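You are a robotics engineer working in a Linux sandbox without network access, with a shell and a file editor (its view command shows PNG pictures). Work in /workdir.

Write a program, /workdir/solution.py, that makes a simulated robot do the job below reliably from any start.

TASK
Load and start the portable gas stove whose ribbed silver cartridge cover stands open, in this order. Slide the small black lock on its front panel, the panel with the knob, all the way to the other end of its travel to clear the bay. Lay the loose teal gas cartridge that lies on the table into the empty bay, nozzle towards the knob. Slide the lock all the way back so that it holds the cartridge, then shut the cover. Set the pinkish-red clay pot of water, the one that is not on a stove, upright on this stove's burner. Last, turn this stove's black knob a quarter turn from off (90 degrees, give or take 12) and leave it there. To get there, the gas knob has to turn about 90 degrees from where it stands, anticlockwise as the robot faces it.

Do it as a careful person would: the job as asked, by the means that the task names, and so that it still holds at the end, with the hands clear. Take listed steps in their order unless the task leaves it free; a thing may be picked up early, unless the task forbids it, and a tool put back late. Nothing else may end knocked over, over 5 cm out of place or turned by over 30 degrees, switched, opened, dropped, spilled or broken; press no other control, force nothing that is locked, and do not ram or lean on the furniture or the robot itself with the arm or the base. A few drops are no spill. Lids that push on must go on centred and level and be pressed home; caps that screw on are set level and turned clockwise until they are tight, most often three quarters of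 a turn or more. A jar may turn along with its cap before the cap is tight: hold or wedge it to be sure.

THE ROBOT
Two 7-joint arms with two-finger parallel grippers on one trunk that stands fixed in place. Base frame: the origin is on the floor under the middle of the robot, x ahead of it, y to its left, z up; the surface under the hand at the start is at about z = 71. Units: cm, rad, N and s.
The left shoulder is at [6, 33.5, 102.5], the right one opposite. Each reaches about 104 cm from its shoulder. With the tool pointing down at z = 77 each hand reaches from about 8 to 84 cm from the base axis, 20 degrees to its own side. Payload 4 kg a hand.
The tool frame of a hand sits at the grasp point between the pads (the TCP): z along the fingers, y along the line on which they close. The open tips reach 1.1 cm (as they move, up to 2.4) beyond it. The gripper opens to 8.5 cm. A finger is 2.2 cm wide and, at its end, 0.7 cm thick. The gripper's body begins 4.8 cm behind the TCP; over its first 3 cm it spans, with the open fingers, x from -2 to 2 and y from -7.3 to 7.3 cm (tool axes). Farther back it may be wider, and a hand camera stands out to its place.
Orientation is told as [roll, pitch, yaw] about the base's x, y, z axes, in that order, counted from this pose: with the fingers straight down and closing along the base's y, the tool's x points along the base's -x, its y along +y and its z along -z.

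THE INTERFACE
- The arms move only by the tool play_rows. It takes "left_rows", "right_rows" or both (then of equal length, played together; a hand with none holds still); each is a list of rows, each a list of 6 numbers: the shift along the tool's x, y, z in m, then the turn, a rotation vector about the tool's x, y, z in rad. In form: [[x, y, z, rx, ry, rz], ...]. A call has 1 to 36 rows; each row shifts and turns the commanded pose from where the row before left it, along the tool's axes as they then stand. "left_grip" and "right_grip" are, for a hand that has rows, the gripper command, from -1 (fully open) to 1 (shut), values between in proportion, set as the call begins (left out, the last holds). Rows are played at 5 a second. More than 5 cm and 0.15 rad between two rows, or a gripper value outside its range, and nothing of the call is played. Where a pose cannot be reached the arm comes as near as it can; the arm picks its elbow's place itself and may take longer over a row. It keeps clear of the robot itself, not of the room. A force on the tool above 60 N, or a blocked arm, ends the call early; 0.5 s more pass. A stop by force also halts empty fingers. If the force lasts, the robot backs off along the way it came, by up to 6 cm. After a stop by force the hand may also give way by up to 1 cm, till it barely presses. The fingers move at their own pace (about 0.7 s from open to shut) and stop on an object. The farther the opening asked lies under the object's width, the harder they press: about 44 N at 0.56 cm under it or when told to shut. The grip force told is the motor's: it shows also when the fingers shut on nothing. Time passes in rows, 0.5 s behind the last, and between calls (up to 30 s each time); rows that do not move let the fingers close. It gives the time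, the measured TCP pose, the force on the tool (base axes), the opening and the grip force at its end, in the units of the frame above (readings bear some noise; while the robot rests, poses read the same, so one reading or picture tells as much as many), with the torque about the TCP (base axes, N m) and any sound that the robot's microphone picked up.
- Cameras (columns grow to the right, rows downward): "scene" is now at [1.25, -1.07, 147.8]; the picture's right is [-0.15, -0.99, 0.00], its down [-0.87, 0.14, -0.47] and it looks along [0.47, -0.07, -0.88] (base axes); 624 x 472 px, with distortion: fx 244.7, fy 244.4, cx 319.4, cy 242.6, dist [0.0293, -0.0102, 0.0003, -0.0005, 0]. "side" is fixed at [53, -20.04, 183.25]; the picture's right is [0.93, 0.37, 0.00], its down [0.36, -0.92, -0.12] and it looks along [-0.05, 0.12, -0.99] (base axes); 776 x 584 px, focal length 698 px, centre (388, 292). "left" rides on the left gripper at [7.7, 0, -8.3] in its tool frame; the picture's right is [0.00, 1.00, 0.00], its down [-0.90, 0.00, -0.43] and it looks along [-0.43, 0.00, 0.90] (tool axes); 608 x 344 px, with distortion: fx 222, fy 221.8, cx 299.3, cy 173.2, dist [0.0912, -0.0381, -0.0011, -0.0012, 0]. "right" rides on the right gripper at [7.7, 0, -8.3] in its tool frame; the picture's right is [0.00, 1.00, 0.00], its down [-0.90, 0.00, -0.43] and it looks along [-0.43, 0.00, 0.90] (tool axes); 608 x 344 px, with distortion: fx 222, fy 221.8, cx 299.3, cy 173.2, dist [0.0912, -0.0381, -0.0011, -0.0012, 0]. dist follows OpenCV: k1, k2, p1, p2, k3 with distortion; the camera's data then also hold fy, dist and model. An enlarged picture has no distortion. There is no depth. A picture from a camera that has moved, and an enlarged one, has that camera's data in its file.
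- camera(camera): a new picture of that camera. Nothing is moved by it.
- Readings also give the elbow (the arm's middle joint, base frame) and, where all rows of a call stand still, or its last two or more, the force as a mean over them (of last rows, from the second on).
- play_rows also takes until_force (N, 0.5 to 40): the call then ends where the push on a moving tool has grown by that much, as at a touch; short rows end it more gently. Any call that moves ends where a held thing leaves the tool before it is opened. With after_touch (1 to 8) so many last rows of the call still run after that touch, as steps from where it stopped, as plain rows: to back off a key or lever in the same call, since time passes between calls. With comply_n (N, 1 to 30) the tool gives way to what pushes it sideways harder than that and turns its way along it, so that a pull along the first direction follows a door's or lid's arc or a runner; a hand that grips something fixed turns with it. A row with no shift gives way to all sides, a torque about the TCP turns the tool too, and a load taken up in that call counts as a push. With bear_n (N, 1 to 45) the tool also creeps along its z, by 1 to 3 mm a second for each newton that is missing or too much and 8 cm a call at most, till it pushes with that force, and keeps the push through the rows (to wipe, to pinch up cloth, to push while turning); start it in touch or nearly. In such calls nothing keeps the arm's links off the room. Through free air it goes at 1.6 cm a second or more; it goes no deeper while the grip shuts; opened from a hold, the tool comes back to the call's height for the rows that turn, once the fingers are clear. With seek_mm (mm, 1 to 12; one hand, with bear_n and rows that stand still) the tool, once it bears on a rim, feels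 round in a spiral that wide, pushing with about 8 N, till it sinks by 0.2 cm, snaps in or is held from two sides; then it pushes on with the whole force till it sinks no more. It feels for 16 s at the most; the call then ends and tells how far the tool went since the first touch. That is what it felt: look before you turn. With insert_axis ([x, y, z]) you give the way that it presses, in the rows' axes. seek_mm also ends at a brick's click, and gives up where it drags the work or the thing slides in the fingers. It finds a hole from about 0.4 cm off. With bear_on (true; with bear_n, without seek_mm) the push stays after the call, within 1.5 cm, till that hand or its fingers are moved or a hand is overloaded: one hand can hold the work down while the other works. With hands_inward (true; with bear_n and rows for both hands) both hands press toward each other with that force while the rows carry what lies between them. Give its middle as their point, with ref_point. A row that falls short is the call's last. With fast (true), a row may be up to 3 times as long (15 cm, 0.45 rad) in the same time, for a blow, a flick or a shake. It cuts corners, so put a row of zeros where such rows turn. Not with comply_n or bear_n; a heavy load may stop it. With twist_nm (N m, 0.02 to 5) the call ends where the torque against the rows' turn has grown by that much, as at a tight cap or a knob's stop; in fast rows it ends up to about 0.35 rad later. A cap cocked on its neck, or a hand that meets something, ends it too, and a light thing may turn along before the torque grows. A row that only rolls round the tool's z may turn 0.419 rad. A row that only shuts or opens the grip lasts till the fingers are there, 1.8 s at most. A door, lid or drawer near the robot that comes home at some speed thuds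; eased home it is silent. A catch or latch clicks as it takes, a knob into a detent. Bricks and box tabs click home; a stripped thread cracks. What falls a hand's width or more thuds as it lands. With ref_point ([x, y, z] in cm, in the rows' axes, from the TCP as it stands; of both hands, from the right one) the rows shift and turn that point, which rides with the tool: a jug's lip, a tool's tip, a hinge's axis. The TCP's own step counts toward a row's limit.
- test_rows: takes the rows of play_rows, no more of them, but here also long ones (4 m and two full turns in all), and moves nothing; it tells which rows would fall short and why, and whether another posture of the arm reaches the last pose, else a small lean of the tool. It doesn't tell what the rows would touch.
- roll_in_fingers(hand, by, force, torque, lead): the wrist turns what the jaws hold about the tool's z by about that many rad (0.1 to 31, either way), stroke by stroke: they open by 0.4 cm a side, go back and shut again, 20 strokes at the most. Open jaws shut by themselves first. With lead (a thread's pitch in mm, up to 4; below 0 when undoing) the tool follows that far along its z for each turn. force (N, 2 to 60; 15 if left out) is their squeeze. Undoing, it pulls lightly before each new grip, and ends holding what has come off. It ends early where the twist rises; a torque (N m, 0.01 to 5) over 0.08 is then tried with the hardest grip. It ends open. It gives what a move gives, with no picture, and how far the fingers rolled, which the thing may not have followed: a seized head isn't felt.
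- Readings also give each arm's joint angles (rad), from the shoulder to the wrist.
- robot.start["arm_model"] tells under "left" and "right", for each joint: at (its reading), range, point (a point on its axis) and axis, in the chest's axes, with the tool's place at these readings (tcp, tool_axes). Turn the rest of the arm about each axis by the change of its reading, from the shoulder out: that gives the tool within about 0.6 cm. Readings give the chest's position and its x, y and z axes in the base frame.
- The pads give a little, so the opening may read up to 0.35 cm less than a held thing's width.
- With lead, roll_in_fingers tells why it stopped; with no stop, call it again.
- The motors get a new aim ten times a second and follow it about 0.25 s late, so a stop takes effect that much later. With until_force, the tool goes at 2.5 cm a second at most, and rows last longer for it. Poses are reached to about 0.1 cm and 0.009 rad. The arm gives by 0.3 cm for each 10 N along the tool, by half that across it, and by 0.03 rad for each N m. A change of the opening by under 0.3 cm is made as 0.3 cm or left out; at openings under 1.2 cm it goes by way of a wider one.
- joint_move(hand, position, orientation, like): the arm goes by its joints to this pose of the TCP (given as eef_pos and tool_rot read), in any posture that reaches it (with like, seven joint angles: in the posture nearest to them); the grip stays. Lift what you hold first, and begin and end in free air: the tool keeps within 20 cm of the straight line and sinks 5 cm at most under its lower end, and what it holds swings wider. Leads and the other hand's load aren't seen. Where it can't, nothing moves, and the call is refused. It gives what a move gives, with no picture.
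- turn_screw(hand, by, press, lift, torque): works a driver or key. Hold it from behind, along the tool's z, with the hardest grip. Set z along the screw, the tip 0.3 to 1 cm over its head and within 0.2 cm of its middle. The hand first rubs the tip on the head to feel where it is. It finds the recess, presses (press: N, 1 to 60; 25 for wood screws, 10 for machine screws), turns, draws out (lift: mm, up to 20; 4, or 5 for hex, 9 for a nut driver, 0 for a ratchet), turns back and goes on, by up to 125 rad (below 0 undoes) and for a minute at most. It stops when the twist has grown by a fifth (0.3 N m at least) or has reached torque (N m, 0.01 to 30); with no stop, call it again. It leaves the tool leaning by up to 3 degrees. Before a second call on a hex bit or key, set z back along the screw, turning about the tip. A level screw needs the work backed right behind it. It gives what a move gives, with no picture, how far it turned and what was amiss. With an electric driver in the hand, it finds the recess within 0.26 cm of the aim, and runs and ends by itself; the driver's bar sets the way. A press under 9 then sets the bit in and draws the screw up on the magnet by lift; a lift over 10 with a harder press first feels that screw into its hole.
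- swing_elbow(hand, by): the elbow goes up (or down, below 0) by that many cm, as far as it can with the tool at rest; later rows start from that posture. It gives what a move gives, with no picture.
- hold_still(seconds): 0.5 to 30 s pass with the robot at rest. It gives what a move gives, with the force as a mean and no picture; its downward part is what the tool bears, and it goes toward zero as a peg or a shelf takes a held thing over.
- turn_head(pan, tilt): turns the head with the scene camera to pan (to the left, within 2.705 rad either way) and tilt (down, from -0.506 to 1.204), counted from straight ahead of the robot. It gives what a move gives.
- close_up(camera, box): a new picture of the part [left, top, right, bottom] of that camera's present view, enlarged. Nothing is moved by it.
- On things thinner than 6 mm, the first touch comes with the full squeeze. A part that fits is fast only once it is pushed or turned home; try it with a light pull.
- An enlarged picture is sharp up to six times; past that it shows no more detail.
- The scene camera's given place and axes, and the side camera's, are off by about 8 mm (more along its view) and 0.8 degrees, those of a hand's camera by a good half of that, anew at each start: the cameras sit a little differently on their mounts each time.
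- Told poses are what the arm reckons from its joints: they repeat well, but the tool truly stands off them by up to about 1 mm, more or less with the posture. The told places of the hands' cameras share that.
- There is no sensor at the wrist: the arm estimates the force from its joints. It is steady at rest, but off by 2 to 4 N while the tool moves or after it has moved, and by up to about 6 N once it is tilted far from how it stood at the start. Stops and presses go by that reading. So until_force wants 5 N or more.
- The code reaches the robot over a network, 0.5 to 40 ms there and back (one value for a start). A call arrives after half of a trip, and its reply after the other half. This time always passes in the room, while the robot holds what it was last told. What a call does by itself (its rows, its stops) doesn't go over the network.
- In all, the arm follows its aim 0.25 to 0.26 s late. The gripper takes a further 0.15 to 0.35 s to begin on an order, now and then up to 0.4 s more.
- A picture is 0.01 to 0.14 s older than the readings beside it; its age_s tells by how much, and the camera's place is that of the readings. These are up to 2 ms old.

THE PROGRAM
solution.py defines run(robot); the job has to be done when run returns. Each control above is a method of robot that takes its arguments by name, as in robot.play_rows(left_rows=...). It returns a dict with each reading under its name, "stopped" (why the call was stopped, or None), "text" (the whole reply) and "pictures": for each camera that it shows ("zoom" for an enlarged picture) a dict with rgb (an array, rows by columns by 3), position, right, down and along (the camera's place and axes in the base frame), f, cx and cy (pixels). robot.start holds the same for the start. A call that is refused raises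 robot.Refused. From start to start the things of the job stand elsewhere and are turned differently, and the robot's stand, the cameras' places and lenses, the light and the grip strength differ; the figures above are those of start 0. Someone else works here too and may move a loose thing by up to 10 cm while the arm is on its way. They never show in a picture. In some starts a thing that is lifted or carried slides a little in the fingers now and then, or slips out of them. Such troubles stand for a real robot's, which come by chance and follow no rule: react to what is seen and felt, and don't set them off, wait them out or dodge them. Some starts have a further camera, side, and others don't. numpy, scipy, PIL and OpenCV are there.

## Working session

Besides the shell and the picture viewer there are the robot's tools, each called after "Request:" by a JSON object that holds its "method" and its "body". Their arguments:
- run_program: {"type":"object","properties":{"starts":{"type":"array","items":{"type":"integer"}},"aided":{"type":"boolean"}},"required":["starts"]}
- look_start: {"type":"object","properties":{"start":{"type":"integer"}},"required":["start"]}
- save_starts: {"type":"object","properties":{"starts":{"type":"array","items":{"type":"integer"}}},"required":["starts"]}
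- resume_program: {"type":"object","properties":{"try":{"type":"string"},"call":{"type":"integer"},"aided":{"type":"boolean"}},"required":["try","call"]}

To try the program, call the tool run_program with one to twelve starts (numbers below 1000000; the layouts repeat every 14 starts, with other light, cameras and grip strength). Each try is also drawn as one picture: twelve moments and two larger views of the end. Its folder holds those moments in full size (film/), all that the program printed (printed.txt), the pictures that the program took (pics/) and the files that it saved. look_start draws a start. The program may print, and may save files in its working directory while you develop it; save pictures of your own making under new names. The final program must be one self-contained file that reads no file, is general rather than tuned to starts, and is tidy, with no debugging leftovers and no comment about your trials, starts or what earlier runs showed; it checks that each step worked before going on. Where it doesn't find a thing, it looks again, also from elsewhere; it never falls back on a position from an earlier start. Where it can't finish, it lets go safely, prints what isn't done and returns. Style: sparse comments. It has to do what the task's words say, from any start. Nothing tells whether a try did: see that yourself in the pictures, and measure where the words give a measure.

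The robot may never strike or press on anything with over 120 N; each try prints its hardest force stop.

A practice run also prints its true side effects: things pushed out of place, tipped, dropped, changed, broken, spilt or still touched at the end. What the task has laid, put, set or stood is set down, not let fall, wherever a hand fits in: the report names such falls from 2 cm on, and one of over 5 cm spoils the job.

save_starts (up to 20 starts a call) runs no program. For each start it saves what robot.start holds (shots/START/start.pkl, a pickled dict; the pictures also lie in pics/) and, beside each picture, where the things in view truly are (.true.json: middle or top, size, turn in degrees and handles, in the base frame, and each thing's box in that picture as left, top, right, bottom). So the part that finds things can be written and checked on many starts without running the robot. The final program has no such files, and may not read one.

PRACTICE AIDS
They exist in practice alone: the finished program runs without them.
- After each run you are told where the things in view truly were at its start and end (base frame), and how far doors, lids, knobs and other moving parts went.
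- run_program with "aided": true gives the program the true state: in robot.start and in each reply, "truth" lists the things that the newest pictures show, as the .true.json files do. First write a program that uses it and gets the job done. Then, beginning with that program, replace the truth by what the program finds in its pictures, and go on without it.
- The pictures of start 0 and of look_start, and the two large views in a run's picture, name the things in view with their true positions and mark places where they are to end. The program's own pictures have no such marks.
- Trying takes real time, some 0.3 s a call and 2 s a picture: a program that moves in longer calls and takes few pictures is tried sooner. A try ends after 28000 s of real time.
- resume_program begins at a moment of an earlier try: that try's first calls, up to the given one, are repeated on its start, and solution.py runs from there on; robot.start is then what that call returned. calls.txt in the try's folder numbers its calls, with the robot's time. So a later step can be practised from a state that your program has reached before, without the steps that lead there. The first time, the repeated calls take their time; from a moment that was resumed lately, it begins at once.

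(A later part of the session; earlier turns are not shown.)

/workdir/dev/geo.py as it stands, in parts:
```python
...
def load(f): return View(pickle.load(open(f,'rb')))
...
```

View /workdir/runs/027_start10/film.png

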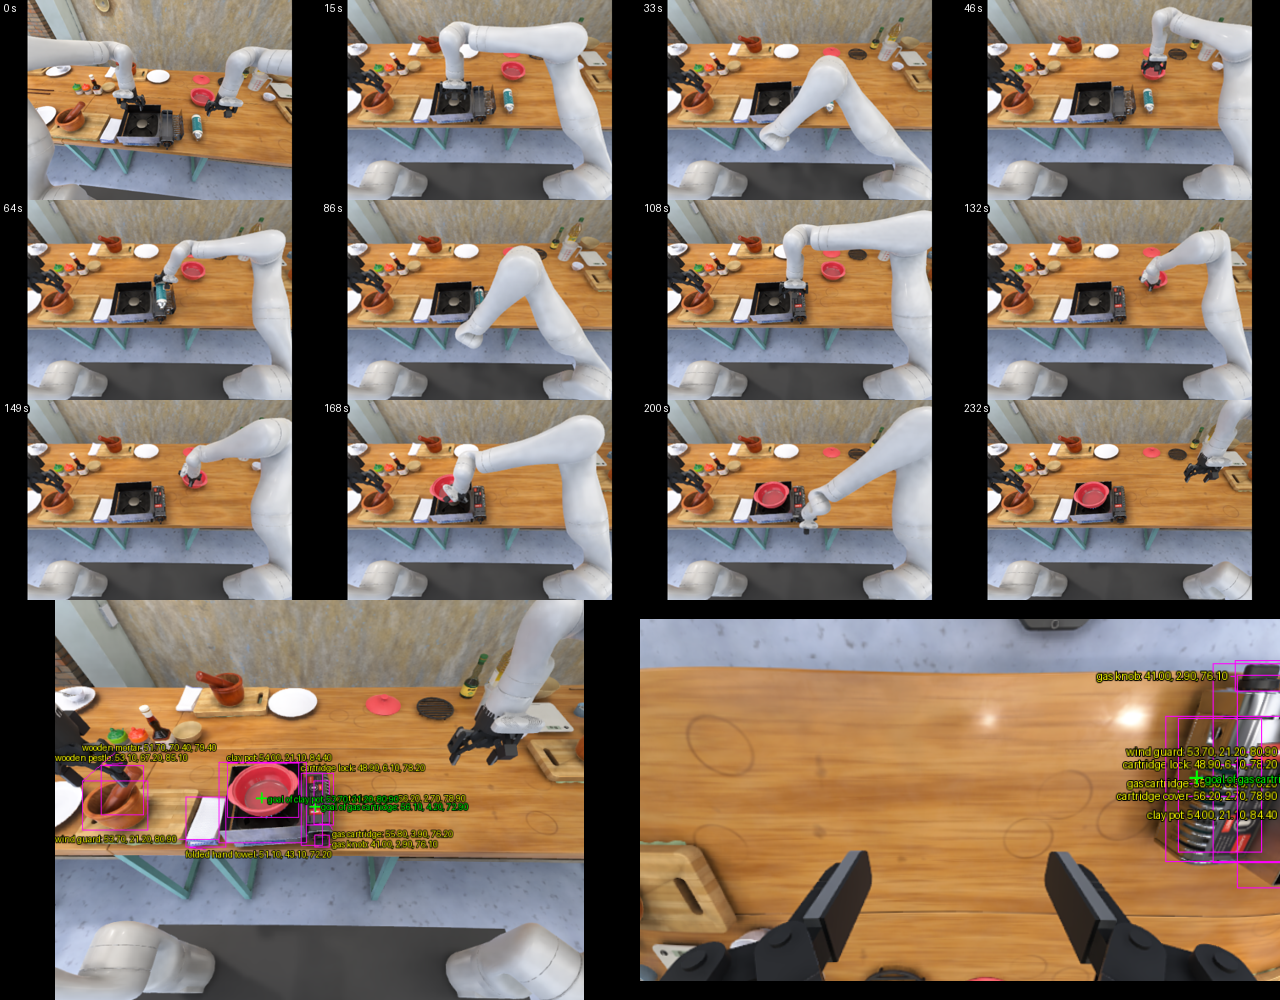

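```bash
cd /workdir && for s in 10 11 6 1 2; do echo "--- $s"; grep -E "== (take_cart|lay_cart|shift|tow|carry|put_back|cartridge_seated|cartridge_in_hand|push_knob|twist)" runs/027_start$s/log.txt | cut -c1-110; done
```

```text
--- 10
 55.4 #47 == cartridge_in_hand [7.79 0.01 1.36 | 180.0 -0.4 0.1]
 55.4 #47 == take_cartridge True
 60.7 #50 == cartridge_in_hand [7.78 0.07 1.22 | -180.0 1.1 0.2]
 62.4 #52 == cartridge_in_hand [7.84 0.02 1.26 | 180.0 0.5 -0.0]
 73.1 #57 == lay_cartridge None
 75.4 #60 == cartridge_seated True
134.2 #95 == tow_pot None
178.9 #119 == carry_pot None
198.6 #133 == push_knob None
211.6 #140 == twist_knob None
--- 11
 55.8 #46 == cartridge_in_hand [7.75 0.01 1.31 | 180.0 0.5 -0.0]
 55.8 #46 == take_cartridge True
 61.1 #49 == cartridge_in_hand [7.75 -0.02 1.59 | -180.0 -1.5 -0.1]
 62.6 #51 == cartridge_in_hand [7.82 0.03 1.58 | -180.0 -1.3 -0.0]
 73.7 #56 == lay_cartridge None
 76.0 #59 == cartridge_seated True
132.1 #94 == tow_pot None
172.9 #118 == carry_pot None
193.0 #132 == push_knob None
206.7 #139 == twist_knob None
--- 6
 56.8 #46 == cartridge_in_hand [7.82 -0.02 1.30 | -180.0 -0.0 -0.0]
 56.8 #46 == take_cartridge True
 62.1 #49 == cartridge_in_hand [7.84 0.02 1.61 | 180.0 -1.9 0.1]
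 63.7 #51 == cartridge_in_hand [7.85 0.01 1.62 | 180.0 -2.5 0.2]
 74.5 #56 == lay_cartridge None
 76.8 #59 == cartridge_seated True
134.1 #94 == tow_pot None
176.1 #118 == carry_pot None
195.2 #132 == push_knob None
208.1 #139 == twist_knob None
--- 1
 54.2 #46 == cartridge_in_hand [7.70 0.05 1.26 | -180.0 0.3 0.2]
 54.2 #46 == take_cartridge True
 59.4 #49 == cartridge_in_hand [7.71 0.11 1.25 | -180.0 0.9 0.3]
 61.0 #51 == cartridge_in_hand [7.75 0.06 1.22 | -180.0 1.0 0.3]
 72.8 #56 == lay_cartridge None
 74.9 #59 == cartridge_seated True
130.3 #94 == tow_pot None
177.4 #122 == carry_pot None
197.4 #136 == push_knob None
209.8 #143 == twist_knob None
--- 2
 54.8 #46 == cartridge_in_hand [7.88 -0.01 1.30 | -180.0 -0.0 -0.2]
 54.8 #46 == take_cartridge True
 60.1 #49 == cartridge_in_hand [7.82 0.04 1.24 | 180.0 0.6 -0.0]
 61.6 #51 == cartridge_in_hand [7.90 0.03 1.22 | 180.0 0.6 -0.1]
 72.5 #56 == lay_cartridge None
 74.8 #59 == cartridge_seated True
148.0 #102 == carry_pot None
168.0 #116 == push_knob None
180.3 #123 == twist_knob None
```

Request:
{"method": "run_program", "body": {"starts": [101,102,103,104,105,106,107,108], "aided": true}}

```text
start 101: the program ran to its end; ended at 191 s after 134 calls; force stops 0; side effects: none; picture: runs/028_start101/film.png
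truly, at the start (base frame, cm): cartridge lock middle [38.9, 11.1, 78.2], slid to 4.2 (shut 0.0, open 4.2); gas cartridge middle [47.9, -12.0, 74.2], turned -90.0 degrees; first stove cartridge bay top [46.1, 9.2, 72.9], turned -85.0 degrees; cartridge cover middle [46.8, 0.8, 77.3], turned to 100.0 degrees (shut 0.0, open 100.0); clay pot middle [80.1, -14.2, 74.5], turned -83.0 degrees; first stove burner top [43.7, 26.2, 80.9], turned -85.0 degrees; gas knob middle [31.0, 7.9, 76.1], turned to 0.0 degrees (shut 0.0, open 100.0); wind guard middle [43.7, 26.2, 80.9], turned -85.0 degrees; gas stove middle [44.0, 21.4, 76.0], turned -85.0 degrees; folded hand towel middle [41.1, 48.1, 72.2], its own corners [[31.7, 53.3, 71.3], [31.6, 52.5, 71.9], [30.7, 51.6, 72.4], [32.3, 53.4, 73.0]], 27% lying open
truly, at the end (base frame, cm): cartridge lock middle [38.9, 11.1, 78.2], slid to 4.2 (shut 0.0, open 4.2); gas cartridge middle [46.1, 8.9, 76.2], turned -86.0 degrees; first stove cartridge bay top [46.1, 9.2, 72.9], turned -85.0 degrees; cartridge cover middle [46.2, 7.8, 78.9], turned to -0.0 degrees (shut 0.0, open 100.0); clay pot middle [44.1, 26.3, 84.4], turned -71.0 degrees; first stove burner top [43.7, 26.2, 80.9], turned -85.0 degrees; gas knob middle [31.0, 7.9, 76.1], turned to 89.7 degrees (shut 0.0, open 100.0); wind guard middle [43.7, 26.2, 80.9], turned -85.0 degrees; wooden pestle middle [43.1, 72.2, 85.1], turned -100.0 degrees; folded hand towel middle [41.1, 48.1, 72.2], its own corners [[31.7, 53.3, 71.3], [31.6, 52.5, 71.9], [30.7, 51.6, 72.4], [32.3, 53.4, 73.0]], 27% lying open; gas stove middle [44.0, 21.4, 76.0], turned -85.0 degrees
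truly, parts that move: cartridge lock slides from 0 (shut) to 42 (open) mm: 42 at the start, -0 to 42 on the way, 42 at the end; cartridge cover turns from 0 (shut) to 100 (open) degrees: 100 at the start, -0 to 100 on the way, -0 at the end; gas knob turns from 0 (shut) to 100 (open) degrees: 0 at the start, 0 to 89.7 on the way, 89.7 at the end
Done.

start 102: the program ran to its end; ended at 220 s after 154 calls; force stops 0; side effects: none; picture: runs/028_start102/film.png
truly, at the start (base frame, cm): cartridge lock middle [43.9, 6.1, 78.2], slid to 4.2 (shut 0.0, open 4.2); gas cartridge middle [52.9, -17.0, 74.2], turned -90.0 degrees; first stove cartridge bay top [51.1, 4.2, 72.9], turned -85.0 degrees; cartridge cover middle [51.8, -4.2, 77.3], turned to 100.0 degrees (shut 0.0, open 100.0); clay pot middle [90.9, -0.3, 74.5], turned -78.0 degrees; first stove burner top [48.7, 21.2, 80.9], turned -85.0 degrees; gas knob middle [36.0, 2.9, 76.1], turned to 0.0 degrees (shut 0.0, open 100.0); wind guard middle [48.7, 21.2, 80.9], turned -85.0 degrees; gas stove middle [49.0, 16.4, 76.0], turned -85.0 degrees; folded hand towel middle [46.1, 43.1, 72.2], its own corners [[36.7, 48.3, 71.3], [36.6, 47.5, 71.9], [35.7, 46.6, 72.4], [37.3, 48.4, 73.0]], 27% lying open
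truly, at the end (base frame, cm): cartridge lock middle [43.9, 6.1, 78.2], slid to 4.2 (shut 0.0, open 4.2); gas cartridge middle [51.0, 4.4, 76.2], turned -84.0 degrees; first stove cartridge bay top [51.1, 4.2, 72.9], turned -85.0 degrees; cartridge cover middle [51.2, 2.7, 78.9], turned to -0.0 degrees (shut 0.0, open 100.0); clay pot middle [48.9, 20.7, 84.4], turned -71.0 degrees; first stove burner top [48.7, 21.2, 80.9], turned -85.0 degrees; gas knob middle [36.0, 2.9, 76.1], turned to 89.0 degrees (shut 0.0, open 100.0); wooden pestle middle [48.1, 67.2, 85.1], turned -100.0 degrees; folded hand towel middle [46.1, 43.1, 72.2], its own corners [[36.7, 48.3, 71.3], [36.6, 47.5, 71.9], [35.7, 46.6, 72.4], [37.3, 48.4, 73.0]], 27% lying open; wind guard middle [48.7, 21.2, 80.9], turned -85.0 degrees; wooden mortar middle [46.7, 70.4, 79.4], turned -50.0 degrees
truly, parts that move: cartridge lock slides from 0 (shut) to 42 (open) mm: 42 at the start, -0 to 42 on the way, 42 at the end; cartridge cover turns from 0 (shut) to 100 (open) degrees: 100 at the start, -0 to 100 on the way, -0 at the end; gas knob turns from 0 (shut) to 100 (open) degrees: 0 at the start, 0 to 89 on the way, 89 at the end
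Done.

start 103: the program ran to its end; ended at 218 s after 154 calls; force stops 0; side effects: none; picture: runs/028_start103/film.png
truly, at the start (base frame, cm): cartridge lock middle [43.9, 1.1, 78.2], slid to 4.2 (shut 0.0, open 4.2); gas cartridge middle [52.8, -22.0, 74.2], turned -90.0 degrees; first stove cartridge bay top [51.1, -0.8, 72.9], turned -86.0 degrees; cartridge cover middle [51.8, -9.2, 77.3], turned to 100.0 degrees (shut 0.0, open 100.0); clay pot middle [89.8, -7.0, 74.5], turned -174.0 degrees; first stove burner top [48.7, 16.2, 80.9], turned -86.0 degrees; gas knob middle [36.0, -2.1, 76.1], turned to 0.0 degrees (shut 0.0, open 100.0); wind guard middle [48.7, 16.2, 80.9], turned -86.0 degrees; gas stove middle [49.0, 11.4, 76.0], turned -86.0 degrees; folded hand towel middle [46.1, 38.1, 72.2], its own corners [[36.7, 43.3, 71.3], [36.6, 42.5, 71.9], [35.7, 41.6, 72.4], [37.3, 43.3, 73.0]], 27% lying open; wooden pestle middle [48.1, 62.2, 85.1], turned -100.0 degrees
truly, at the end (base frame, cm): cartridge lock middle [43.9, 1.1, 78.2], slid to 4.2 (shut 0.0, open 4.2); gas cartridge middle [51.0, -0.4, 76.2], turned -86.0 degrees; first stove cartridge bay top [51.1, -0.8, 72.9], turned -86.0 degrees; cartridge cover middle [51.2, -2.3, 78.9], turned to -0.0 degrees (shut 0.0, open 100.0); clay pot middle [48.9, 16.2, 84.4], turned 173.0 degrees; first stove burner top [48.7, 16.2, 80.9], turned -86.0 degrees; gas knob middle [36.0, -2.1, 76.1], turned to 91.8 degrees (shut 0.0, open 100.0); wooden pestle middle [48.1, 62.2, 85.1], turned -100.0 degrees; wooden mortar middle [46.7, 65.4, 79.4], turned -50.0 degrees; folded hand towel middle [46.1, 38.1, 72.2], its own corners [[36.7, 43.3, 71.3], [36.6, 42.5, 71.9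], [35.7, 41.6, 72.4], [37.3, 43.3, 73.0]], 27% lying open; chopping board middle [48.1, 62.5, 72.9], turned -90.0 degrees; wind guard middle [48.7, 16.2, 80.9], turned -86.0 degrees
truly, parts that move: cartridge lock slides from 0 (shut) to 42 (open) mm: 42 at the start, -0 to 42 on the way, 42 at the end; cartridge cover turns from 0 (shut) to 100 (open) degrees: 100 at the start, -0 to 100 on the way, -0 at the end; gas knob turns from 0 (shut) to 100 (open) degrees: 0 at the start, 0 to 91.8 on the way, 91.8 at the end
Done.

start 104: the program ran to its end; ended at 248 s after 169 calls; force stops 0; side effects: none; picture: runs/028_start104/film.png
truly, at the start (base frame, cm): cartridge lock middle [43.9, 11.1, 78.2], slid to 4.2 (shut 0.0, open 4.2); gas cartridge middle [52.9, -12.0, 74.2], turned -90.0 degrees; first stove cartridge bay top [51.1, 9.2, 72.9], turned -85.0 degrees; cartridge cover middle [51.8, 0.8, 77.3], turned to 100.0 degrees (shut 0.0, open 100.0); clay pot middle [88.4, -17.5, 74.5], turned -151.0 degrees; first stove burner top [48.7, 26.2, 80.9], turned -85.0 degrees; gas knob middle [36.0, 7.9, 76.1], turned to 0.0 degrees (shut 0.0, open 100.0); wind guard middle [48.7, 26.2, 80.9], turned -85.0 degrees; gas stove middle [49.0, 21.4, 76.0], turned -85.0 degrees; folded hand towel middle [46.1, 48.1, 72.2], its own corners [[36.7, 53.3, 71.3], [36.6, 52.5, 71.9], [35.7, 51.6, 72.4], [37.3, 53.4, 73.0]], 27% lying open
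truly, at the end (base frame, cm): cartridge lock middle [43.9, 11.1, 78.2], slid to 4.2 (shut 0.0, open 4.2); gas cartridge middle [50.9, 9.6, 76.1], turned 95.0 degrees; first stove cartridge bay top [51.1, 9.2, 72.9], turned -86.0 degrees; cartridge cover middle [51.2, 7.8, 78.9], turned to -0.0 degrees (shut 0.0, open 100.0); clay pot middle [48.8, 26.2, 84.4], turned -168.0 degrees; first stove burner top [48.7, 26.2, 80.9], turned -86.0 degrees; gas knob middle [36.0, 7.9, 76.1], turned to 91.7 degrees (shut 0.0, open 100.0); wind guard middle [48.7, 26.2, 80.9], turned -86.0 degrees; wooden pestle middle [48.1, 72.2, 85.1], turned -100.0 degrees; folded hand towel middle [46.1, 48.1, 72.2], its own corners [[36.7, 53.3, 71.3], [36.6, 52.5, 71.9], [35.7, 51.6, 72.4], [37.3, 53.4, 73.0]], 27% lying open; gas stove middle [49.0, 21.4, 76.0], turned -86.0 degrees
truly, parts that move: cartridge lock slides from 0 (shut) to 42 (open) mm: 42 at the start, -0 to 42 on the way, 42 at the end; cartridge cover turns from 0 (shut) to 100 (open) degrees: 100 at the start, -0 to 100 on the way, -0 at the end; gas knob turns from 0 (shut) to 100 (open) degrees: 0 at the start, 0 to 91.7 on the way, 91.7 at the end
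Interrupted: stopped in row 5 (right hand): the held thing left the tool; the commanded pose is now the measured one
Done.

start 105: the program ran to its end; ended at 249 s after 171 calls; force stops 0; side effects: none; picture: runs/028_start105/film.png
truly, at the start (base frame, cm): cartridge lock middle [43.9, 6.1, 78.2], slid to 4.2 (shut 0.0, open 4.2); gas cartridge middle [52.9, -17.0, 74.2], turned -90.0 degrees; first stove cartridge bay top [51.1, 4.2, 72.9], turned -85.0 degrees; cartridge cover middle [51.8, -4.2, 77.3], turned to 100.0 degrees (shut 0.0, open 100.0); clay pot middle [91.0, -22.9, 74.5], turned -132.0 degrees; first stove burner top [48.7, 21.2, 80.9], turned -85.0 degrees; gas knob middle [36.0, 2.9, 76.1], turned to 0.0 degrees (shut 0.0, open 100.0); wind guard middle [48.7, 21.2, 80.9], turned -85.0 degrees; gas stove middle [49.0, 16.4, 76.0], turned -85.0 degrees
truly, at the end (base frame, cm): cartridge lock middle [43.9, 6.1, 78.2], slid to 4.2 (shut 0.0, open 4.2); gas cartridge middle [50.9, 3.8, 76.1], turned -86.0 degrees; first stove cartridge bay top [51.1, 4.2, 72.9], turned -86.0 degrees; cartridge cover middle [51.2, 2.8, 78.9], turned to -0.0 degrees (shut 0.0, open 100.0); clay pot middle [48.8, 21.2, 84.4], turned -71.0 degrees; first stove burner top [48.7, 21.2, 80.9], turned -86.0 degrees; gas knob middle [36.0, 2.9, 76.1], turned to 90.9 degrees (shut 0.0, open 100.0); wooden pestle middle [48.1, 67.2, 85.1], turned -100.0 degrees; folded hand towel middle [46.1, 43.1, 72.2], its own corners [[36.7, 48.3, 71.3], [36.6, 47.5, 71.9], [35.7, 46.6, 72.4], [37.3, 48.4, 73.0]], 27% lying open; wind guard middle [48.7, 21.2, 80.9], turned -86.0 degrees; wooden mortar middle [46.7, 70.4, 79.4], turned -50.0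 degrees
truly, parts that move: cartridge lock slides from 0 (shut) to 42 (open) mm: 42 at the start, -0 to 42 on the way, 42 at the end; cartridge cover turns from 0 (shut) to 100 (open) degrees: 100 at the start, -0 to 100 on the way, -0 at the end; gas knob turns from 0 (shut) to 100 (open) degrees: 0 at the start, 0 to 90.9 on the way, 90.9 at the end
Interrupted: stopped in row 4 (right hand): the held thing left the tool; the commanded pose is now the measured one
Done.

start 106: the program ran to its end; ended at 197 s after 142 calls; force stops 0; side effects: none; picture: runs/028_start106/film.png
truly, at the start (base frame, cm): cartridge lock middle [38.9, 1.1, 78.2], slid to 4.2 (shut 0.0, open 4.2); gas cartridge middle [47.8, -22.0, 74.2], turned -90.0 degrees; first stove cartridge bay top [46.1, -0.8, 72.9], turned -86.0 degrees; cartridge cover middle [46.8, -9.2, 77.3], turned to 100.0 degrees (shut 0.0, open 100.0); clay pot middle [78.1, -24.0, 74.5], turned 178.0 degrees; first stove burner top [43.7, 16.2, 80.9], turned -86.0 degrees; gas knob middle [31.0, -2.1, 76.1], turned to 0.0 degrees (shut 0.0, open 100.0); wind guard middle [43.7, 16.2, 80.9], turned -86.0 degrees; gas stove middle [44.0, 11.4, 76.0], turned -86.0 degrees; folded hand towel middle [41.1, 38.1, 72.2], its own corners [[31.7, 43.3, 71.3], [31.6, 42.5, 71.9], [30.7, 41.6, 72.4], [32.3, 43.3, 73.0]], 27% lying open
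truly, at the end (base frame, cm): cartridge lock middle [38.9, 1.1, 78.2], slid to 4.2 (shut 0.0, open 4.2); gas cartridge middle [46.0, -0.8, 76.2], turned -83.0 degrees; first stove cartridge bay top [46.1, -0.8, 72.9], turned -86.0 degrees; cartridge cover middle [46.2, -2.3, 78.9], turned to -0.0 degrees (shut 0.0, open 100.0); clay pot middle [43.7, 16.5, 84.4], turned 173.0 degrees; first stove burner top [43.7, 16.2, 80.9], turned -86.0 degrees; gas knob middle [31.0, -2.1, 76.1], turned to 90.7 degrees (shut 0.0, open 100.0); wooden pestle middle [43.1, 62.2, 85.1], turned -100.0 degrees; wooden mortar middle [41.7, 65.4, 79.4], turned -50.0 degrees; folded hand towel middle [41.1, 38.1, 72.2], its own corners [[31.7, 43.3, 71.3], [31.6, 42.5, 71.9], [30.7, 41.6, 72.4], [32.3, 43.3, 73.0]], 27% lying open; chopping board middle [43.1, 62.5, 72.9], turned -90.0 degrees; wind guard middle [43.7, 16.2, 80.9], turned -86.0 degrees; non-slip mat middle [42.8, 61.3, 71.2], turned -90.0 degrees
truly, parts that move: cartridge lock slides from 0 (shut) to 42 (open) mm: 42 at the start, -0 to 42 on the way, 42 at the end; cartridge cover turns from 0 (shut) to 100 (open) degrees: 100 at the start, -0 to 100 on the way, -0 at the end; gas knob turns from 0 (shut) to 100 (open) degrees: 0 at the start, 0 to 91 on the way, 90.7 at the end
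Done.

start 107: the program ran to its end; ended at 218 s after 150 calls; force stops 0; side effects: none; picture: runs/028_start107/film.png
truly, at the start (base frame, cm): cartridge lock middle [43.9, 6.1, 78.2], slid to 4.2 (shut 0.0, open 4.2); gas cartridge middle [52.8, -17.0, 74.2], turned -90.0 degrees; first stove cartridge bay top [51.1, 4.2, 72.9], turned -86.0 degrees; cartridge cover middle [51.8, -4.2, 77.3], turned to 100.0 degrees (shut 0.0, open 100.0); clay pot middle [92.1, -8.9, 74.5], turned -1.0 degrees; first stove burner top [48.7, 21.2, 80.9], turned -86.0 degrees; gas knob middle [36.0, 2.9, 76.1], turned to 0.0 degrees (shut 0.0, open 100.0); wind guard middle [48.7, 21.2, 80.9], turned -86.0 degrees; gas stove middle [49.0, 16.4, 76.0], turned -86.0 degrees; folded hand towel middle [46.1, 43.1, 72.2], its own corners [[36.7, 48.3, 71.3], [36.6, 47.5, 71.9], [35.7, 46.6, 72.4], [37.3, 48.3, 73.0]], 27% lying open
truly, at the end (base frame, cm): cartridge lock middle [43.9, 6.1, 78.2], slid to 4.2 (shut 0.0, open 4.2); gas cartridge middle [51.4, 4.1, 76.1], turned -84.0 degrees; first stove cartridge bay top [51.1, 4.2, 72.9], turned -86.0 degrees; cartridge cover middle [51.2, 2.7, 78.9], turned to -0.0 degrees (shut 0.0, open 100.0); clay pot middle [49.1, 21.4, 84.4], turned -9.0 degrees; first stove burner top [48.7, 21.2, 80.9], turned -86.0 degrees; gas knob middle [36.0, 2.9, 76.1], turned to 86.3 degrees (shut 0.0, open 100.0); wooden pestle middle [48.1, 67.2, 85.1], turned -100.0 degrees; folded hand towel middle [46.1, 43.1, 72.2], its own corners [[36.7, 48.3, 71.3], [36.6, 47.5, 71.9], [35.7, 46.6, 72.4], [37.3, 48.3, 73.0]], 27% lying open; wind guard middle [48.7, 21.2, 80.9], turned -86.0 degrees; wooden mortar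 middle [46.7, 70.4, 79.4], turned -50.0 degrees
truly, parts that move: cartridge lock slides from 0 (shut) to 42 (open) mm: 42 at the start, -0 to 42 on the way, 42 at the end; cartridge cover turns from 0 (shut) to 100 (open) degrees: 100 at the start, -0 to 100 on the way, -0 at the end; gas knob turns from 0 (shut) to 100 (open) degrees: 0 at the start, 0 to 86.3 on the way, 86.3 at the end
Done.

start 108: the program ran to its end; ended at 462 s after 303 calls; force stops 0; side effects: none; picture: runs/028_start108/film.png
truly, at the start (base frame, cm): cartridge lock middle [48.9, 6.1, 78.2], slid to 4.2 (shut 0.0, open 4.2); gas cartridge middle [57.9, -17.0, 74.2], turned -90.0 degrees; first stove cartridge bay top [56.1, 4.2, 72.9], turned -85.0 degrees; cartridge cover middle [56.8, -4.2, 77.3], turned to 100.0 degrees (shut 0.0, open 100.0); clay pot middle [89.2, -23.4, 74.5], turned 44.0 degrees; first stove burner top [53.7, 21.2, 80.9], turned -85.0 degrees; gas knob middle [41.0, 2.9, 76.1], turned to 0.0 degrees (shut 0.0, open 100.0); wind guard middle [53.7, 21.2, 80.9], turned -85.0 degrees; gas stove middle [54.0, 16.4, 76.0], turned -85.0 degrees; folded hand towel middle [51.1, 43.1, 72.2], its own corners [[41.7, 48.3, 71.3], [41.6, 47.5, 71.9], [40.7, 46.6, 72.4], [42.3, 48.4, 73.0]], 27% lying open
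truly, at the end (base frame, cm): cartridge lock middle [48.5, 10.3, 78.2], slid to 0.0 (shut 0.0, open 4.2); gas cartridge middle [58.7, -18.6, 74.2], turned 95.0 degrees; first stove cartridge bay top [56.1, 4.3, 72.9], turned -85.0 degrees; cartridge cover middle [56.2, 2.8, 78.9], turned to -0.0 degrees (shut 0.0, open 100.0); clay pot middle [89.3, -23.4, 74.5], turned 44.0 degrees; first stove burner top [53.7, 21.2, 80.9], turned -85.0 degrees; gas knob middle [41.0, 3.0, 76.1], turned to 0.0 degrees (shut 0.0, open 100.0); wooden pestle middle [53.1, 67.2, 85.1], turned -100.0 degrees; folded hand towel middle [51.1, 43.1, 72.2], its own corners [[41.7, 48.3, 71.3], [41.6, 47.5, 71.9], [40.7, 46.6, 72.4], [42.3, 48.4, 73.0]], 27% lying open; wind guard middle [53.7, 21.2, 80.9], turned -85.0 degrees; wooden mortar middle [51.7, 70.4, 79.4], turned -50.0 degrees
truly, parts that move: cartridge lock slides from 0 (shut) to 42 (open) mm: 42 at the start, -0 to 42 on the way, 0 at the end; cartridge cover turns from 0 (shut) to 100 (open) degrees: 100 at the start, -0 to 100 on the way, -0 at the end; gas knob turns from 0 (shut) to 100 (open) degrees: 0 at the start, 0 to 0 on the way, 0 at the end
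Interrupted: stopped in row 10 (right hand): the held thing left the tool; the commanded pose is now the measured one
Interrupted: stopped in row 9 (right hand): the held thing left the tool; the commanded pose is now the measured one
Interrupted: stopped in row 11 (right hand): the held thing left the tool; the commanded pose is now the measured one
Stopped: the cartridge does not lie in the bay. Not done: lay the cartridge in the bay, slide the lock back, shut the cover, set the pot on the burner, turn the knob.
```

```bash
cd /workdir && X='fit_pose' W=200 ./lg 028_start108 'take_cartridge' 110
```

```text
 55.4 #47 == take_cartridge True
 58.0 #48   rows 10  [68.09, -16.97, 94.19] F [-0.4, -1.0, -4.2] w 6.44 
 60.4 #49   rows 11  [63.67, 0.45, 95.28] F [0.1, -1.3, -0.8] w 2.71 STOP 10 held thing left the tool; the commanded pose is now th heard: thud
 61.9 #50   rows 1 {g -1.0} [63.65, 0.44, 95.28] F [0.3, -1.3, -1.1] w 8.51 
 64.2 #51   rows 9  [62.15, -2.75, 103.63] F [0.8, -1.0, -0.2] w 8.51 
 64.2 #51 == let_go None
 64.2 #51 == put_back None
 66.5 #53   rows 9 {g -1.0} [44.85, 6.34, 96.13] F [1.2, -0.8, -0.8] w 8.51 
 66.5 #54   camera right cartridge=([77.1, -20.4, 74.3], 155.0, 90) cover=-0.0 knob=0.0
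 66.5 #54 == inspect None
 66.5 #54 == cartridge_seated False
 66.5 #55   camera scene
 71.2 #57   rows 15 {g -1.0} [70.82, -19.83, 94.25] F [0.6, 0.1, 0.1] w 8.51 
 72.1 #58   rows 2  [70.86, -19.89, 92.12] F [-0.2, -0.3, 0.0] w 8.51 
 72.1 #59   camera right
 72.1 #59 see_pot [89.47 -23.55 71.14 | 0.0 0.0 42.0]
 72.1 #59 see_cartridge ([78.24 -18.06 74.41 | 0.0 0.0 65.7] 0.99)
 72.1 #59 == view_cartridge [77.19 -20.40 74.41 | 0.0 0.0 -114.3]
 72.1 #59 == find_cartridge [77.19 -20.40 74.41 | 0.0 0.0 -114.3]
 73.7 #61   rows 2  [70.83, -19.78, 94.18] F [0.4, -1.6, -1.4] w 8.51 
 79.8 #63   rows 28 {g -0.69} [67.97, -20.64, 94.22] F [-0.5, 0.4, 0.2] w 7.25 
 81.6 #64   rows 5  [67.95, -20.64, 83.67] F [-0.4, 0.3, -0.6] w 7.25 
 81.6 #65   camera right
 81.6 #65 == cartridge_still_there [77.22 -20.30 74.43 | 0.0 0.0 -114.9]
 86.5 #66   rows 11 {uf: 10} [74.01, -23.09, 76.26] F [0.4, -1.5, 0.6] w 7.25 
 88.5 #67   rows 1 {g 1.0} [74.0, -23.16, 76.34] F [-0.7, -1.8, 0.7] w 6.21 
 88.5 #67 == grasp_cartridge True
 91.2 #68   rows 11  [67.66, -20.52, 77.56] F [-0.9, -1.0, -0.2] w 0.0 STOP 9 held thing left the tool; the commanded pose is now the
 92.7 #69   rows 1 {g -0.69} [67.7, -20.45, 77.43] F [-0.2, -2.1, 0.1] w 7.15 
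 95.0 #70   rows 9  [62.11, -18.02, 83.97] F [-0.4, -1.7, 0.2] w 7.15 
 95.0 #70 == let_go None
 95.0 #70 == put_back None
 96.6 #71   rows 5  [62.02, -18.06, 94.27] F [-0.2, -2.3, 0.5] w 7.15 
102.5 #73   rows 27 {g -1.0} [44.96, 6.28, 96.05] F [-0.2, 0.0, -0.5] w 8.51 
102.5 #74   camera right cartridge=([73.8, -18.2, 74.3], 164.0, 90) pot=([89.3, -23.4, 74.5], 44.0, 0)
102.5 #74 == inspect None
102.5 #74 == cartridge_seated False
102.5 #75   camera scene
107.0 #77   rows 14 {g -1.0} [69.04, -17.48, 94.16] F [-0.3, 0.0, -1.6] w 8.51 
107.9 #78   rows 2  [68.9, -17.56, 93.03] F [-0.8, -1.1, 0.1] w 8.51 
107.9 #79   camera right
107.9 #79 see_pot [89.47 -23.60 71.13 | 0.0 0.0 41.7]
107.9 #79 see_cartridge ([74.57 -15.75 74.45 | 0.0 0.0 73.8] 1.00)
107.9 #79 == view_cartridge [73.86 -18.20 74.45 | 0.0 0.0 -106.2]
107.9 #79 == find_cartridge [73.86 -18.20 74.45 | 0.0 0.0 -106.2]
114.2 #82   rows 26 {g -1.0} [71.56, -17.44, 94.12] F [0.3, -1.9, -0.5] w 8.51 
115.7 #83   rows 5  [71.44, -17.48, 84.38] F [-0.7, -1.2, 0.1] w 8.51 
115.7 #84   camera right
115.7 #84 == cartridge_still_there [73.99 -18.14 74.48 | 0.0 0.0 -106.2]
120.7 #85   rows 11 {uf: 10} [73.86, -18.16, 74.75] F [-0.8, -0.6, -0.4] w 8.51 
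122.5 #86   rows 1 {g 1.0} [73.86, -18.12, 74.78] F [-0.8, -0.3, -0.9] w 6.39 
122.5 #86 == grasp_cartridge True
124.0 #87   rows 5  [73.12, -17.97, 77.63] F [-0.7, -1.1, -3.4] w 6.39 
124.0 #87 == shift_cartridge None
124.0 #87 == take_cartridge False
126.9 #88   rows 12  [73.2, -18.07, 94.19] F [0.3, -1.1, -3.9] w 6.39 
131.2 #89   rows 19  [58.82, -18.78, 94.19] F [1.6, 0.5, -3.6] w 6.39 
134.2 #90   rows 12  [58.71, -18.72, 77.63] F [-0.6, -1.4, -3.4] w 6.39 
136.5 #91   rows 8 {uf: 10} [58.82, -18.69, 74.68] F [-0.3, -0.5, 3.3] w 6.39 
138.0 #92   rows 1 {g -1.0} [58.8, -18.69, 74.69] F [-0.5, -0.2, 0.5] w 8.51 
140.3 #93   rows 9  [58.79, -18.67, 83.42] F [2.0, -0.5, -0.2] w 8.51 
140.3 #93 == let_go None
140.3 #93 == put_back None
141.8 #94   rows 5  [58.78, -18.66, 94.16] F [1.1, -0.9, -0.9] w 8.51 
149.5 #96   rows 36 {g -1.0} [45.23, 6.04, 96.23] F [0.1, -1.2, -1.3] w 8.51 
150.6 #97   rows 3 {g -1.0} [45.02, 6.31, 96.18] F [0.3, -0.3, -0.9] w 8.51 
150.6 #98   camera right cartridge=([58.6, -18.7, 74.2], 94.0, 90)
150.6 #98 == inspect None
150.6 #98 == cartridge_seated False
154.4 #100   rows 13 {g -1.0} [62.74, -20.19, 94.17] F [0.0, -0.6, 0.2] w 8.51 
155.3 #101   rows 2  [62.62, -20.31, 94.09] F [0.5, -0.3, -1.9] w 8.51 
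155.3 #102   camera right
155.3 #102 see_pot None
155.3 #102 see_cartridge ([61.27 -18.51 74.35 | 0.0 0.0 4.4] 0.98)
155.3 #102 == view_cartridge [58.72 -18.71 74.35 | 0.0 0.0 -175.6]
155.3 #102 == find_cartridge [58.72 -18.71 74.35 | 0.0 0.0 -175.6]
155.3 #103 lock_place 9.55
155.3 #103 == slide_lock None
156.6 #105   rows 3 {g -1.0} [66.49, -18.12, 94.21] F [-0.4, 0.1, -1.3] w 8.51 
158.1 #106   rows 5  [66.45, -18.14, 85.66] F [0.2, -0.8, -0.8] w 8.51 
158.1 #107   camera right
158.1 #107 == cartridge_still_there [58.77 -18.67 74.32 | 0.0 0.0 -175.7]
163.1 #108   rows 11 {uf: 10} [66.53, -18.02, 75.63] F [0.4, 0.6, 0.2] w 8.51 
164.9 #109   rows 1 {g 1.0} [66.56, -18.01, 75.67] F [-0.4, -0.1, 0.3] w 6.44 
164.9 #109 == grasp_cartridge True
166.2 #110   rows 4  [66.62, -18.0, 78.68] F [0.5, -0.4, -4.3] w 6.44 
166.2 #111   camera right cartridge=([58.7, -18.6, 77.0], 96.0, 92)
166.2 #111 == cartridge_in_hand [7.78 0.08 1.76 | 180.0 -4.2 1.0]
166.2 #111 == take_cartridge True
168.8 #112   rows 10  [66.65, -17.95, 94.13] F [1.3, -0.2, -3.0] w 6.44 
171.7 #113   rows 12  [63.56, 0.9, 95.26] F [-1.0, -0.4, -4.0] w 6.44 
171.7 #114   camera right cartridge=([56.1, 0.8, 92.0], 120.0, 104)
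171.7 #114 == cartridge_in_hand [7.74 0.09 1.78 | 180.0 -4.2 1.3]
173.3 #115   rows 5  [63.5, 2.46, 88.23] F [0.0, -0.7, -3.9] w 6.44 
173.3 #116   camera right cartridge=([55.8, 2.1, 85.4], 116.0, 100)
173.3 #116 == cartridge_in_hand [7.61 0.09 1.78 | 180.0 -2.7 1.8]
174.5 #117   rows 3  [63.24, 2.84, 86.58] F [1.6, -0.6, -0.4] w 6.44 
176.5 #118   rows 14 {uf: 7} [63.19, 3.2, 84.63] F [-1.0, 0.2, -0.7] w 6.44 STOP 7 touch
177.7 #119   rows 10 {uf: 7} [63.35, 3.16, 84.63] F [0.2, 0.3, -2.1] w 6.44 STOP 3 touch
179.6 #120   rows 7  [63.21, 2.09, 90.46] F [-0.7, -0.5, -3.7] w 6.44 
179.6 #120 == lay_cartridge None
180.9 #121   rows 4  [63.26, 2.07, 94.12] F [0.3, -1.3, -2.5] w 6.44 
184.5 #122   rows 15  [66.5, -18.08, 94.15] F [0.1, 0.8, -4.4] w 6.44 
187.4 #123   rows 12  [66.57, -18.04, 78.52] F [0.2, -0.5, -2.7] w 6.44 
189.7 #124   rows 8 {uf: 10} [66.57, -18.12, 75.63] F [0.1, -0.9, 3.2] w 6.44 
191.6 #125   rows 1 {g -1.0} [66.58, -18.13, 75.64] F [0.0, -1.2, 0.4] w 8.49 
193.9 #126   rows 9  [66.47, -18.12, 84.42] F [-0.4, -0.2, -2.0] w 8.49 
193.9 #126 == let_go None
193.9 #126 == put_back None
195.4 #127   rows 5  [66.43, -18.08, 94.21] F [0.4, 0.5, -0.7] w 8.49 
```

View /workdir/runs/028_start108/film.png

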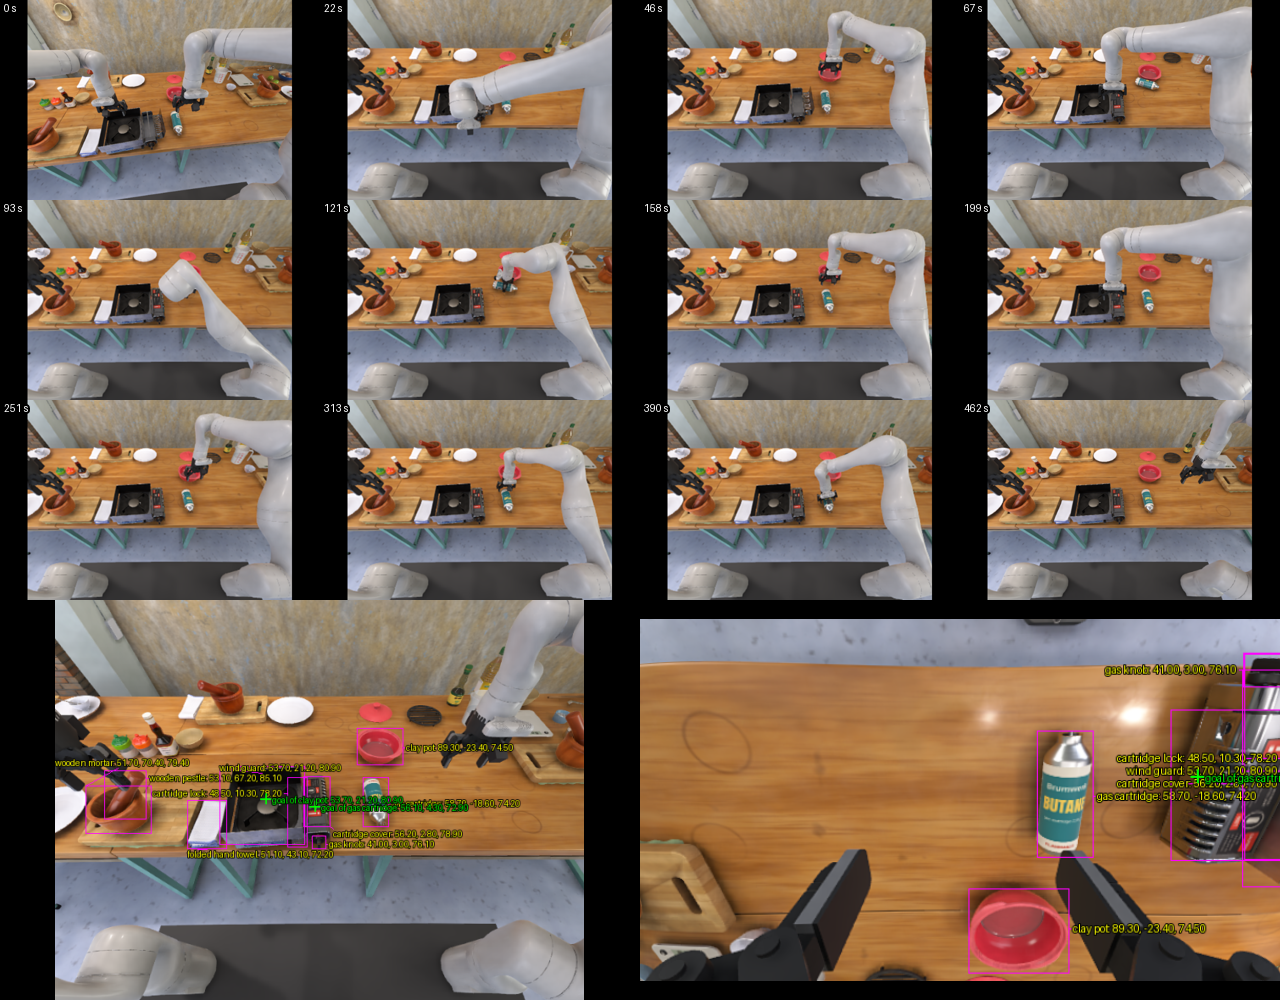

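```bash
cd /workdir && python - <<'P'
import json,glob
f=sorted(glob.glob('shots/*/pics/*scene*.true.json'))[0]
for o in json.load(open(f)):
    if isinstance(o,dict) and o['name'] in('cartridge cover','gas cartridge','cartridge lock','first stove cartridge bay'): print(o)
P
ls runs/028_start108/pics | head -80 | tr '\n' ' '; echo; X='fit_pose\|  rows' W=200 ./lg 028_start104 'take_cartridge' 40; echo; X='fit_pose\|  rows' W=200 ./lg 028_start105 'take_cartridge' 40; grep -h "held thing" runs/028_start10[45]/log.txt | cut -c1-200
```

```text
000_left.json 000_left.png 000_right.json 000_right.png 000_scene.json 000_scene.png 000_side.json 000_side.png 007_right.json 007_right.png 009_right.json 009_right.png 010_scene.json 010_scene.png 014_right.json 014_right.png 017_right.json 017_right.png 021_right.json 021_right.png 026_right.json 026_right.png 040_right.json 040_right.png 044_right.json 044_right.png 050_right.json 050_right.png 055_right.json 055_right.png 064_right.json 064_right.png 065_scene.json 065_scene.png 070_right.json 070_right.png 077_right.json 077_right.png 089_right.json 089_right.png 090_scene.json 090_scene.png 094_right.json 094_right.png 100_right.json 100_right.png 118_right.json 118_right.png 122_right.json 122_right.png 128_right.json 128_right.png 132_right.json 132_right.png 136_right.json 136_right.png 138_right.json 138_right.png 155_right.json 155_right.png 159_right.json 159_right.png 164_right.json 164_right.png 169_right.json 169_right.png 172_right.json 172_right.png 174_right.json 174_right.png 190_right.json 190_right.png 195_right.json 195_right.png 200_right.json 200_right.png 211_right.json 211_right.png 215_right.json 215_right.png 
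 54.6 #46 == take_cartridge True
 60.1 #49 == let_go None
 60.1 #49 == put_back None
 63.3 #52   camera right cartridge=([52.6, -20.5, 74.3], 89.0, 90)
 63.3 #52 == inspect None
 63.3 #52 == cartridge_seated False
 67.5 #55   camera right
 67.5 #55 see_pot None
 67.5 #55 see_cartridge ([55.12 -20.57 74.28 | 0.0 0.0 -1.3] 0.94)
 67.5 #55 == view_cartridge [52.56 -20.51 74.28 | 0.0 0.0 178.7]
 67.5 #55 == find_cartridge [52.56 -20.51 74.28 | 0.0 0.0 178.7]
 67.5 #56 lock_place 9.60
 67.5 #56 == slide_lock None
 70.9 #60   camera right
 70.9 #60 == cartridge_still_there [52.63 -20.54 74.29 | 0.0 0.0 178.7]
 77.5 #62 == grasp_cartridge True
 79.0 #64   camera right cartridge=([52.6, -20.5, 77.3], 89.0, 90)
 79.0 #64 == cartridge_in_hand [7.82 0.02 1.25 | 180.0 0.4 -0.1]
 79.0 #64 == take_cartridge True
 85.4 #67   camera right cartridge=([51.0, 5.8, 92.4], 93.0, 102)
 85.4 #67 == cartridge_in_hand [7.86 0.05 1.17 | 180.0 1.0 -0.1]
 87.0 #69   camera right cartridge=([51.0, 7.3, 85.2], 93.0, 103)
 87.0 #69 == cartridge_in_hand [7.89 0.03 1.16 | 180.0 0.3 -0.4]
 97.5 #74 == lay_cartridge None
100.6 #78   camera right cartridge=([50.9, 9.6, 76.1], 95.0, 90)
100.6 #78 == inspect None
100.6 #78 == cartridge_seated True
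100.6 #78 == load_cartridge None
100.6 #78 lock_place 9.60
117.5 #89   camera right lock=4.2 guard=([48.7, 26.2, 80.9], -85.0, 0)
117.5 #89 == inspect None
117.5 #89 lock_place 5.40
117.5 #89 == slide_lock None
133.1 #98   camera right cover=-0.0
133.1 #98 == inspect None
133.1 #98 cover_angle 0.76
133.1 #98 == shut_cover None
133.1 #99   camera scene
137.5 #102   camera right
137.5 #102 see_pot [88.34 -17.46 71.05 | 0.0 0.0 28.9]

 78.5 #63 == take_cartridge True
 83.7 #66   camera right cartridge=([51.0, 0.8, 92.5], -92.0, 102)
 83.7 #66 == cartridge_in_hand [7.85 0.04 1.39 | 180.0 -1.8 0.2]
 85.2 #68   camera right cartridge=([50.9, 2.0, 85.6], -90.0, 100)
 85.2 #68 == cartridge_in_hand [7.96 0.04 1.20 | 180.0 -0.3 0.5]
 95.9 #73 == lay_cartridge None
 98.3 #76   camera right cartridge=([50.9, 3.8, 76.1], -86.0, 90)
 98.3 #76 == inspect None
 98.3 #76 == cartridge_seated True
 98.3 #76 == load_cartridge None
 98.3 #76 lock_place 9.60
114.9 #87   camera right lock=4.2 cartridge=([50.9, 3.8, 76.1], -85.0, 90) guard=([48.7, 21.2, 80.9], -85.0, 0)
114.9 #87 == inspect None
114.9 #87 lock_place 5.50
114.9 #87 == slide_lock None
130.4 #96   camera right cover=-0.0
130.4 #96 == inspect None
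130.4 #96 cover_angle 0.47
130.4 #96 == shut_cover None
130.4 #97   camera scene
134.7 #100   camera right
134.7 #100 see_pot [91.09 -22.91 71.05 | 0.0 0.0 46.9]
134.7 #100 == view_pot [91.09 -22.91 71.05 | 0.0 0.0 46.9]
134.7 #100 == find_pot [91.09 -22.91 71.05 | 0.0 0.0 46.9]
141.9 #105   camera right
141.9 #105 == pot_still_there True
146.7 #107   camera right
146.7 #107 == pot_still_there True
148.0 #108 == take_pot True
155.2 #111 == let_go None
155.2 #111 == tow_pot None
155.2 #112   camera scene pot=([79.7, -22.2, 74.5], -127.0, 0)
163.2 #116   turn_head {'pan': -0.5, 'tilt': 0.95}
163.2 #117   camera scene
165.8 #120   camera right
165.8 #120 see_pot [79.79 -22.15 71.06 | 0.0 0.0 51.9]
165.8 #120 == view_pot [79.79 -22.15 71.06 | 0.0 0.0 51.9]
165.8 #120 == find_pot [79.79 -22.15 71.06 | 0.0 0.0 51.9]
173.2 #125   camera right
173.2 #125 == pot_still_there True
 56.3 #47   rows 10  [60.66, -12.01, 87.14] F [1.1, 0.3, 1.2] w 1.4 q [0.1, 0.9, -0.5, 1.2, 0.4, 1.2, 2.5] stopped in row 5 (right hand): the held thing left the tool; the commanded pose is now the
 55.3 #45   rows 4  [60.8, -17.08, 78.61] F [0.8, -0.3, 0.0] w 5.4 q [-0.1, 1.0, -0.7, 1.4, 0.7, 1.0, 2.4] stopped in row 4 (right hand): the held thing left the tool; the commanded pose is now the
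```

```bash
cd /workdir && cat dev/r.py
```

```text
import pickle,glob,sys,json,time,importlib.util,numpy as np,cv2
from numpy.linalg import inv,norm
from PIL import Image
from scipy.spatial.transform import Rotation as Rot
exec(open('/workdir/src/a_see.py').read()); exec(open('/workdir/src/b_act.py').read())
np.set_printoptions(precision=2,suppress=True,linewidth=170)
def vec(M): return np.r_[M[:3,3],Rot.from_matrix(M[:3,:3]).as_euler('xyz',degrees=True)]
class Run:
    def __init__(s,tag):
        s.dir=sorted(glob.glob(f'/workdir/runs/{tag}*'))[0]; s.calls=pickle.load(open(s.dir+'/calls.pkl','rb'))
        s.cams=[i for i,(n,k,d) in enumerate(s.calls) if n=='camera' and k['camera']=='right']
    def reading(s,i):
        while 'right_tool_rot' not in s.calls[i][2]: i-=1
        return s.calls[i][2]
    def tool(s,i):
        r=s.reading(i); return at(*r['right_eef_pos'])@turn('xyz',np.degrees(r['right_tool_rot']))@DOWN
    def opening(s,i): return s.reading(i)['right_gripper_width']
    def raw(s,i):
        p=s.calls[i][2]['pictures']; return View(list(p.values())[0],s.tool(i))
    def view(s,i,mount=None):
        v=s.raw(i); v.correct(np.eye(4) if mount is None else mount); v.hide_fingers(s.opening(i)); return v
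    def mount(s):
        a,b=s.cams[:2]; return mount_by_pads([s.raw(a),s.raw(b)],[s.opening(a),s.opening(b)])[0]
    def truth(s,i,name):
        for j in list(range(i,-1,-1))+list(range(i,len(s.calls))):
            for o in s.calls[j][2].get('truth') or []:
                if o['name']==name: return o
    def stove(s,i=0):
        c=s.truth(i,'cartridge cover'); g=s.truth(i,'wind guard')['centre']; yaw=np.degrees(np.arcsin(c['axis'][1]))
        b=s.truth(i,'first stove cartridge bay')['top']; yaw=np.degrees(np.arctan2(g[1]-b[1],g[0]-b[0]))-90-np.degrees(np.arctan2(1.06,17.2))
        return at(g[0],g[1],g[2]-9.9)@turn('z',yaw)@at(y=-17.2)
def draw(v,pose=None,outline=None,k=2,im=None):
    if im is None:
        im=cv2.resize(v.rgb,None,fx=k,fy=k,interpolation=cv2.INTER_CUBIC); im=(255*(im/255)**.7).astype(np.uint8)
        c=cv2.resize(v.clear,None,fx=k,fy=k); im[cv2.Canny(c*255,10,20)>0]=(255,0,255)
    if pose is None: return im
    for e in outline((inv(pose)@v.pose)[:3,3]):
        q,n,f,seen=snap(v,pose,e,3); p=v.project(pose,e.points)
        for a,b,ff,ss in zip(p,q,f,seen):
            if ss: cv2.circle(im,tuple(np.int32(((a+.5)*k-.5)*16)),20,(0,255,0) if ff and norm(a-b)<1.5 else (255,255,0) if ff else (255,0,0),-1,cv2.LINE_AA,4)
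    return im
def show(ims,cols=1,out='/tmp/a.png',w=None):
    if w: ims=[cv2.resize(i,(w,int(i.shape[0]*w/i.shape[1])),interpolation=cv2.INTER_AREA) for i in ims]
    H=max(i.shape[0] for i in ims);W=max(i.shape[1] for i in ims)
    M=np.zeros((H*((len(ims)+cols-1)//cols),W*cols,3),np.uint8)
    for j,i in enumerate(ims): M[j//cols*H:j//cols*H+i.shape[0],j%cols*W:j%cols*W+i.shape[1]]=i
    Image.fromarray(M).save(out)
```

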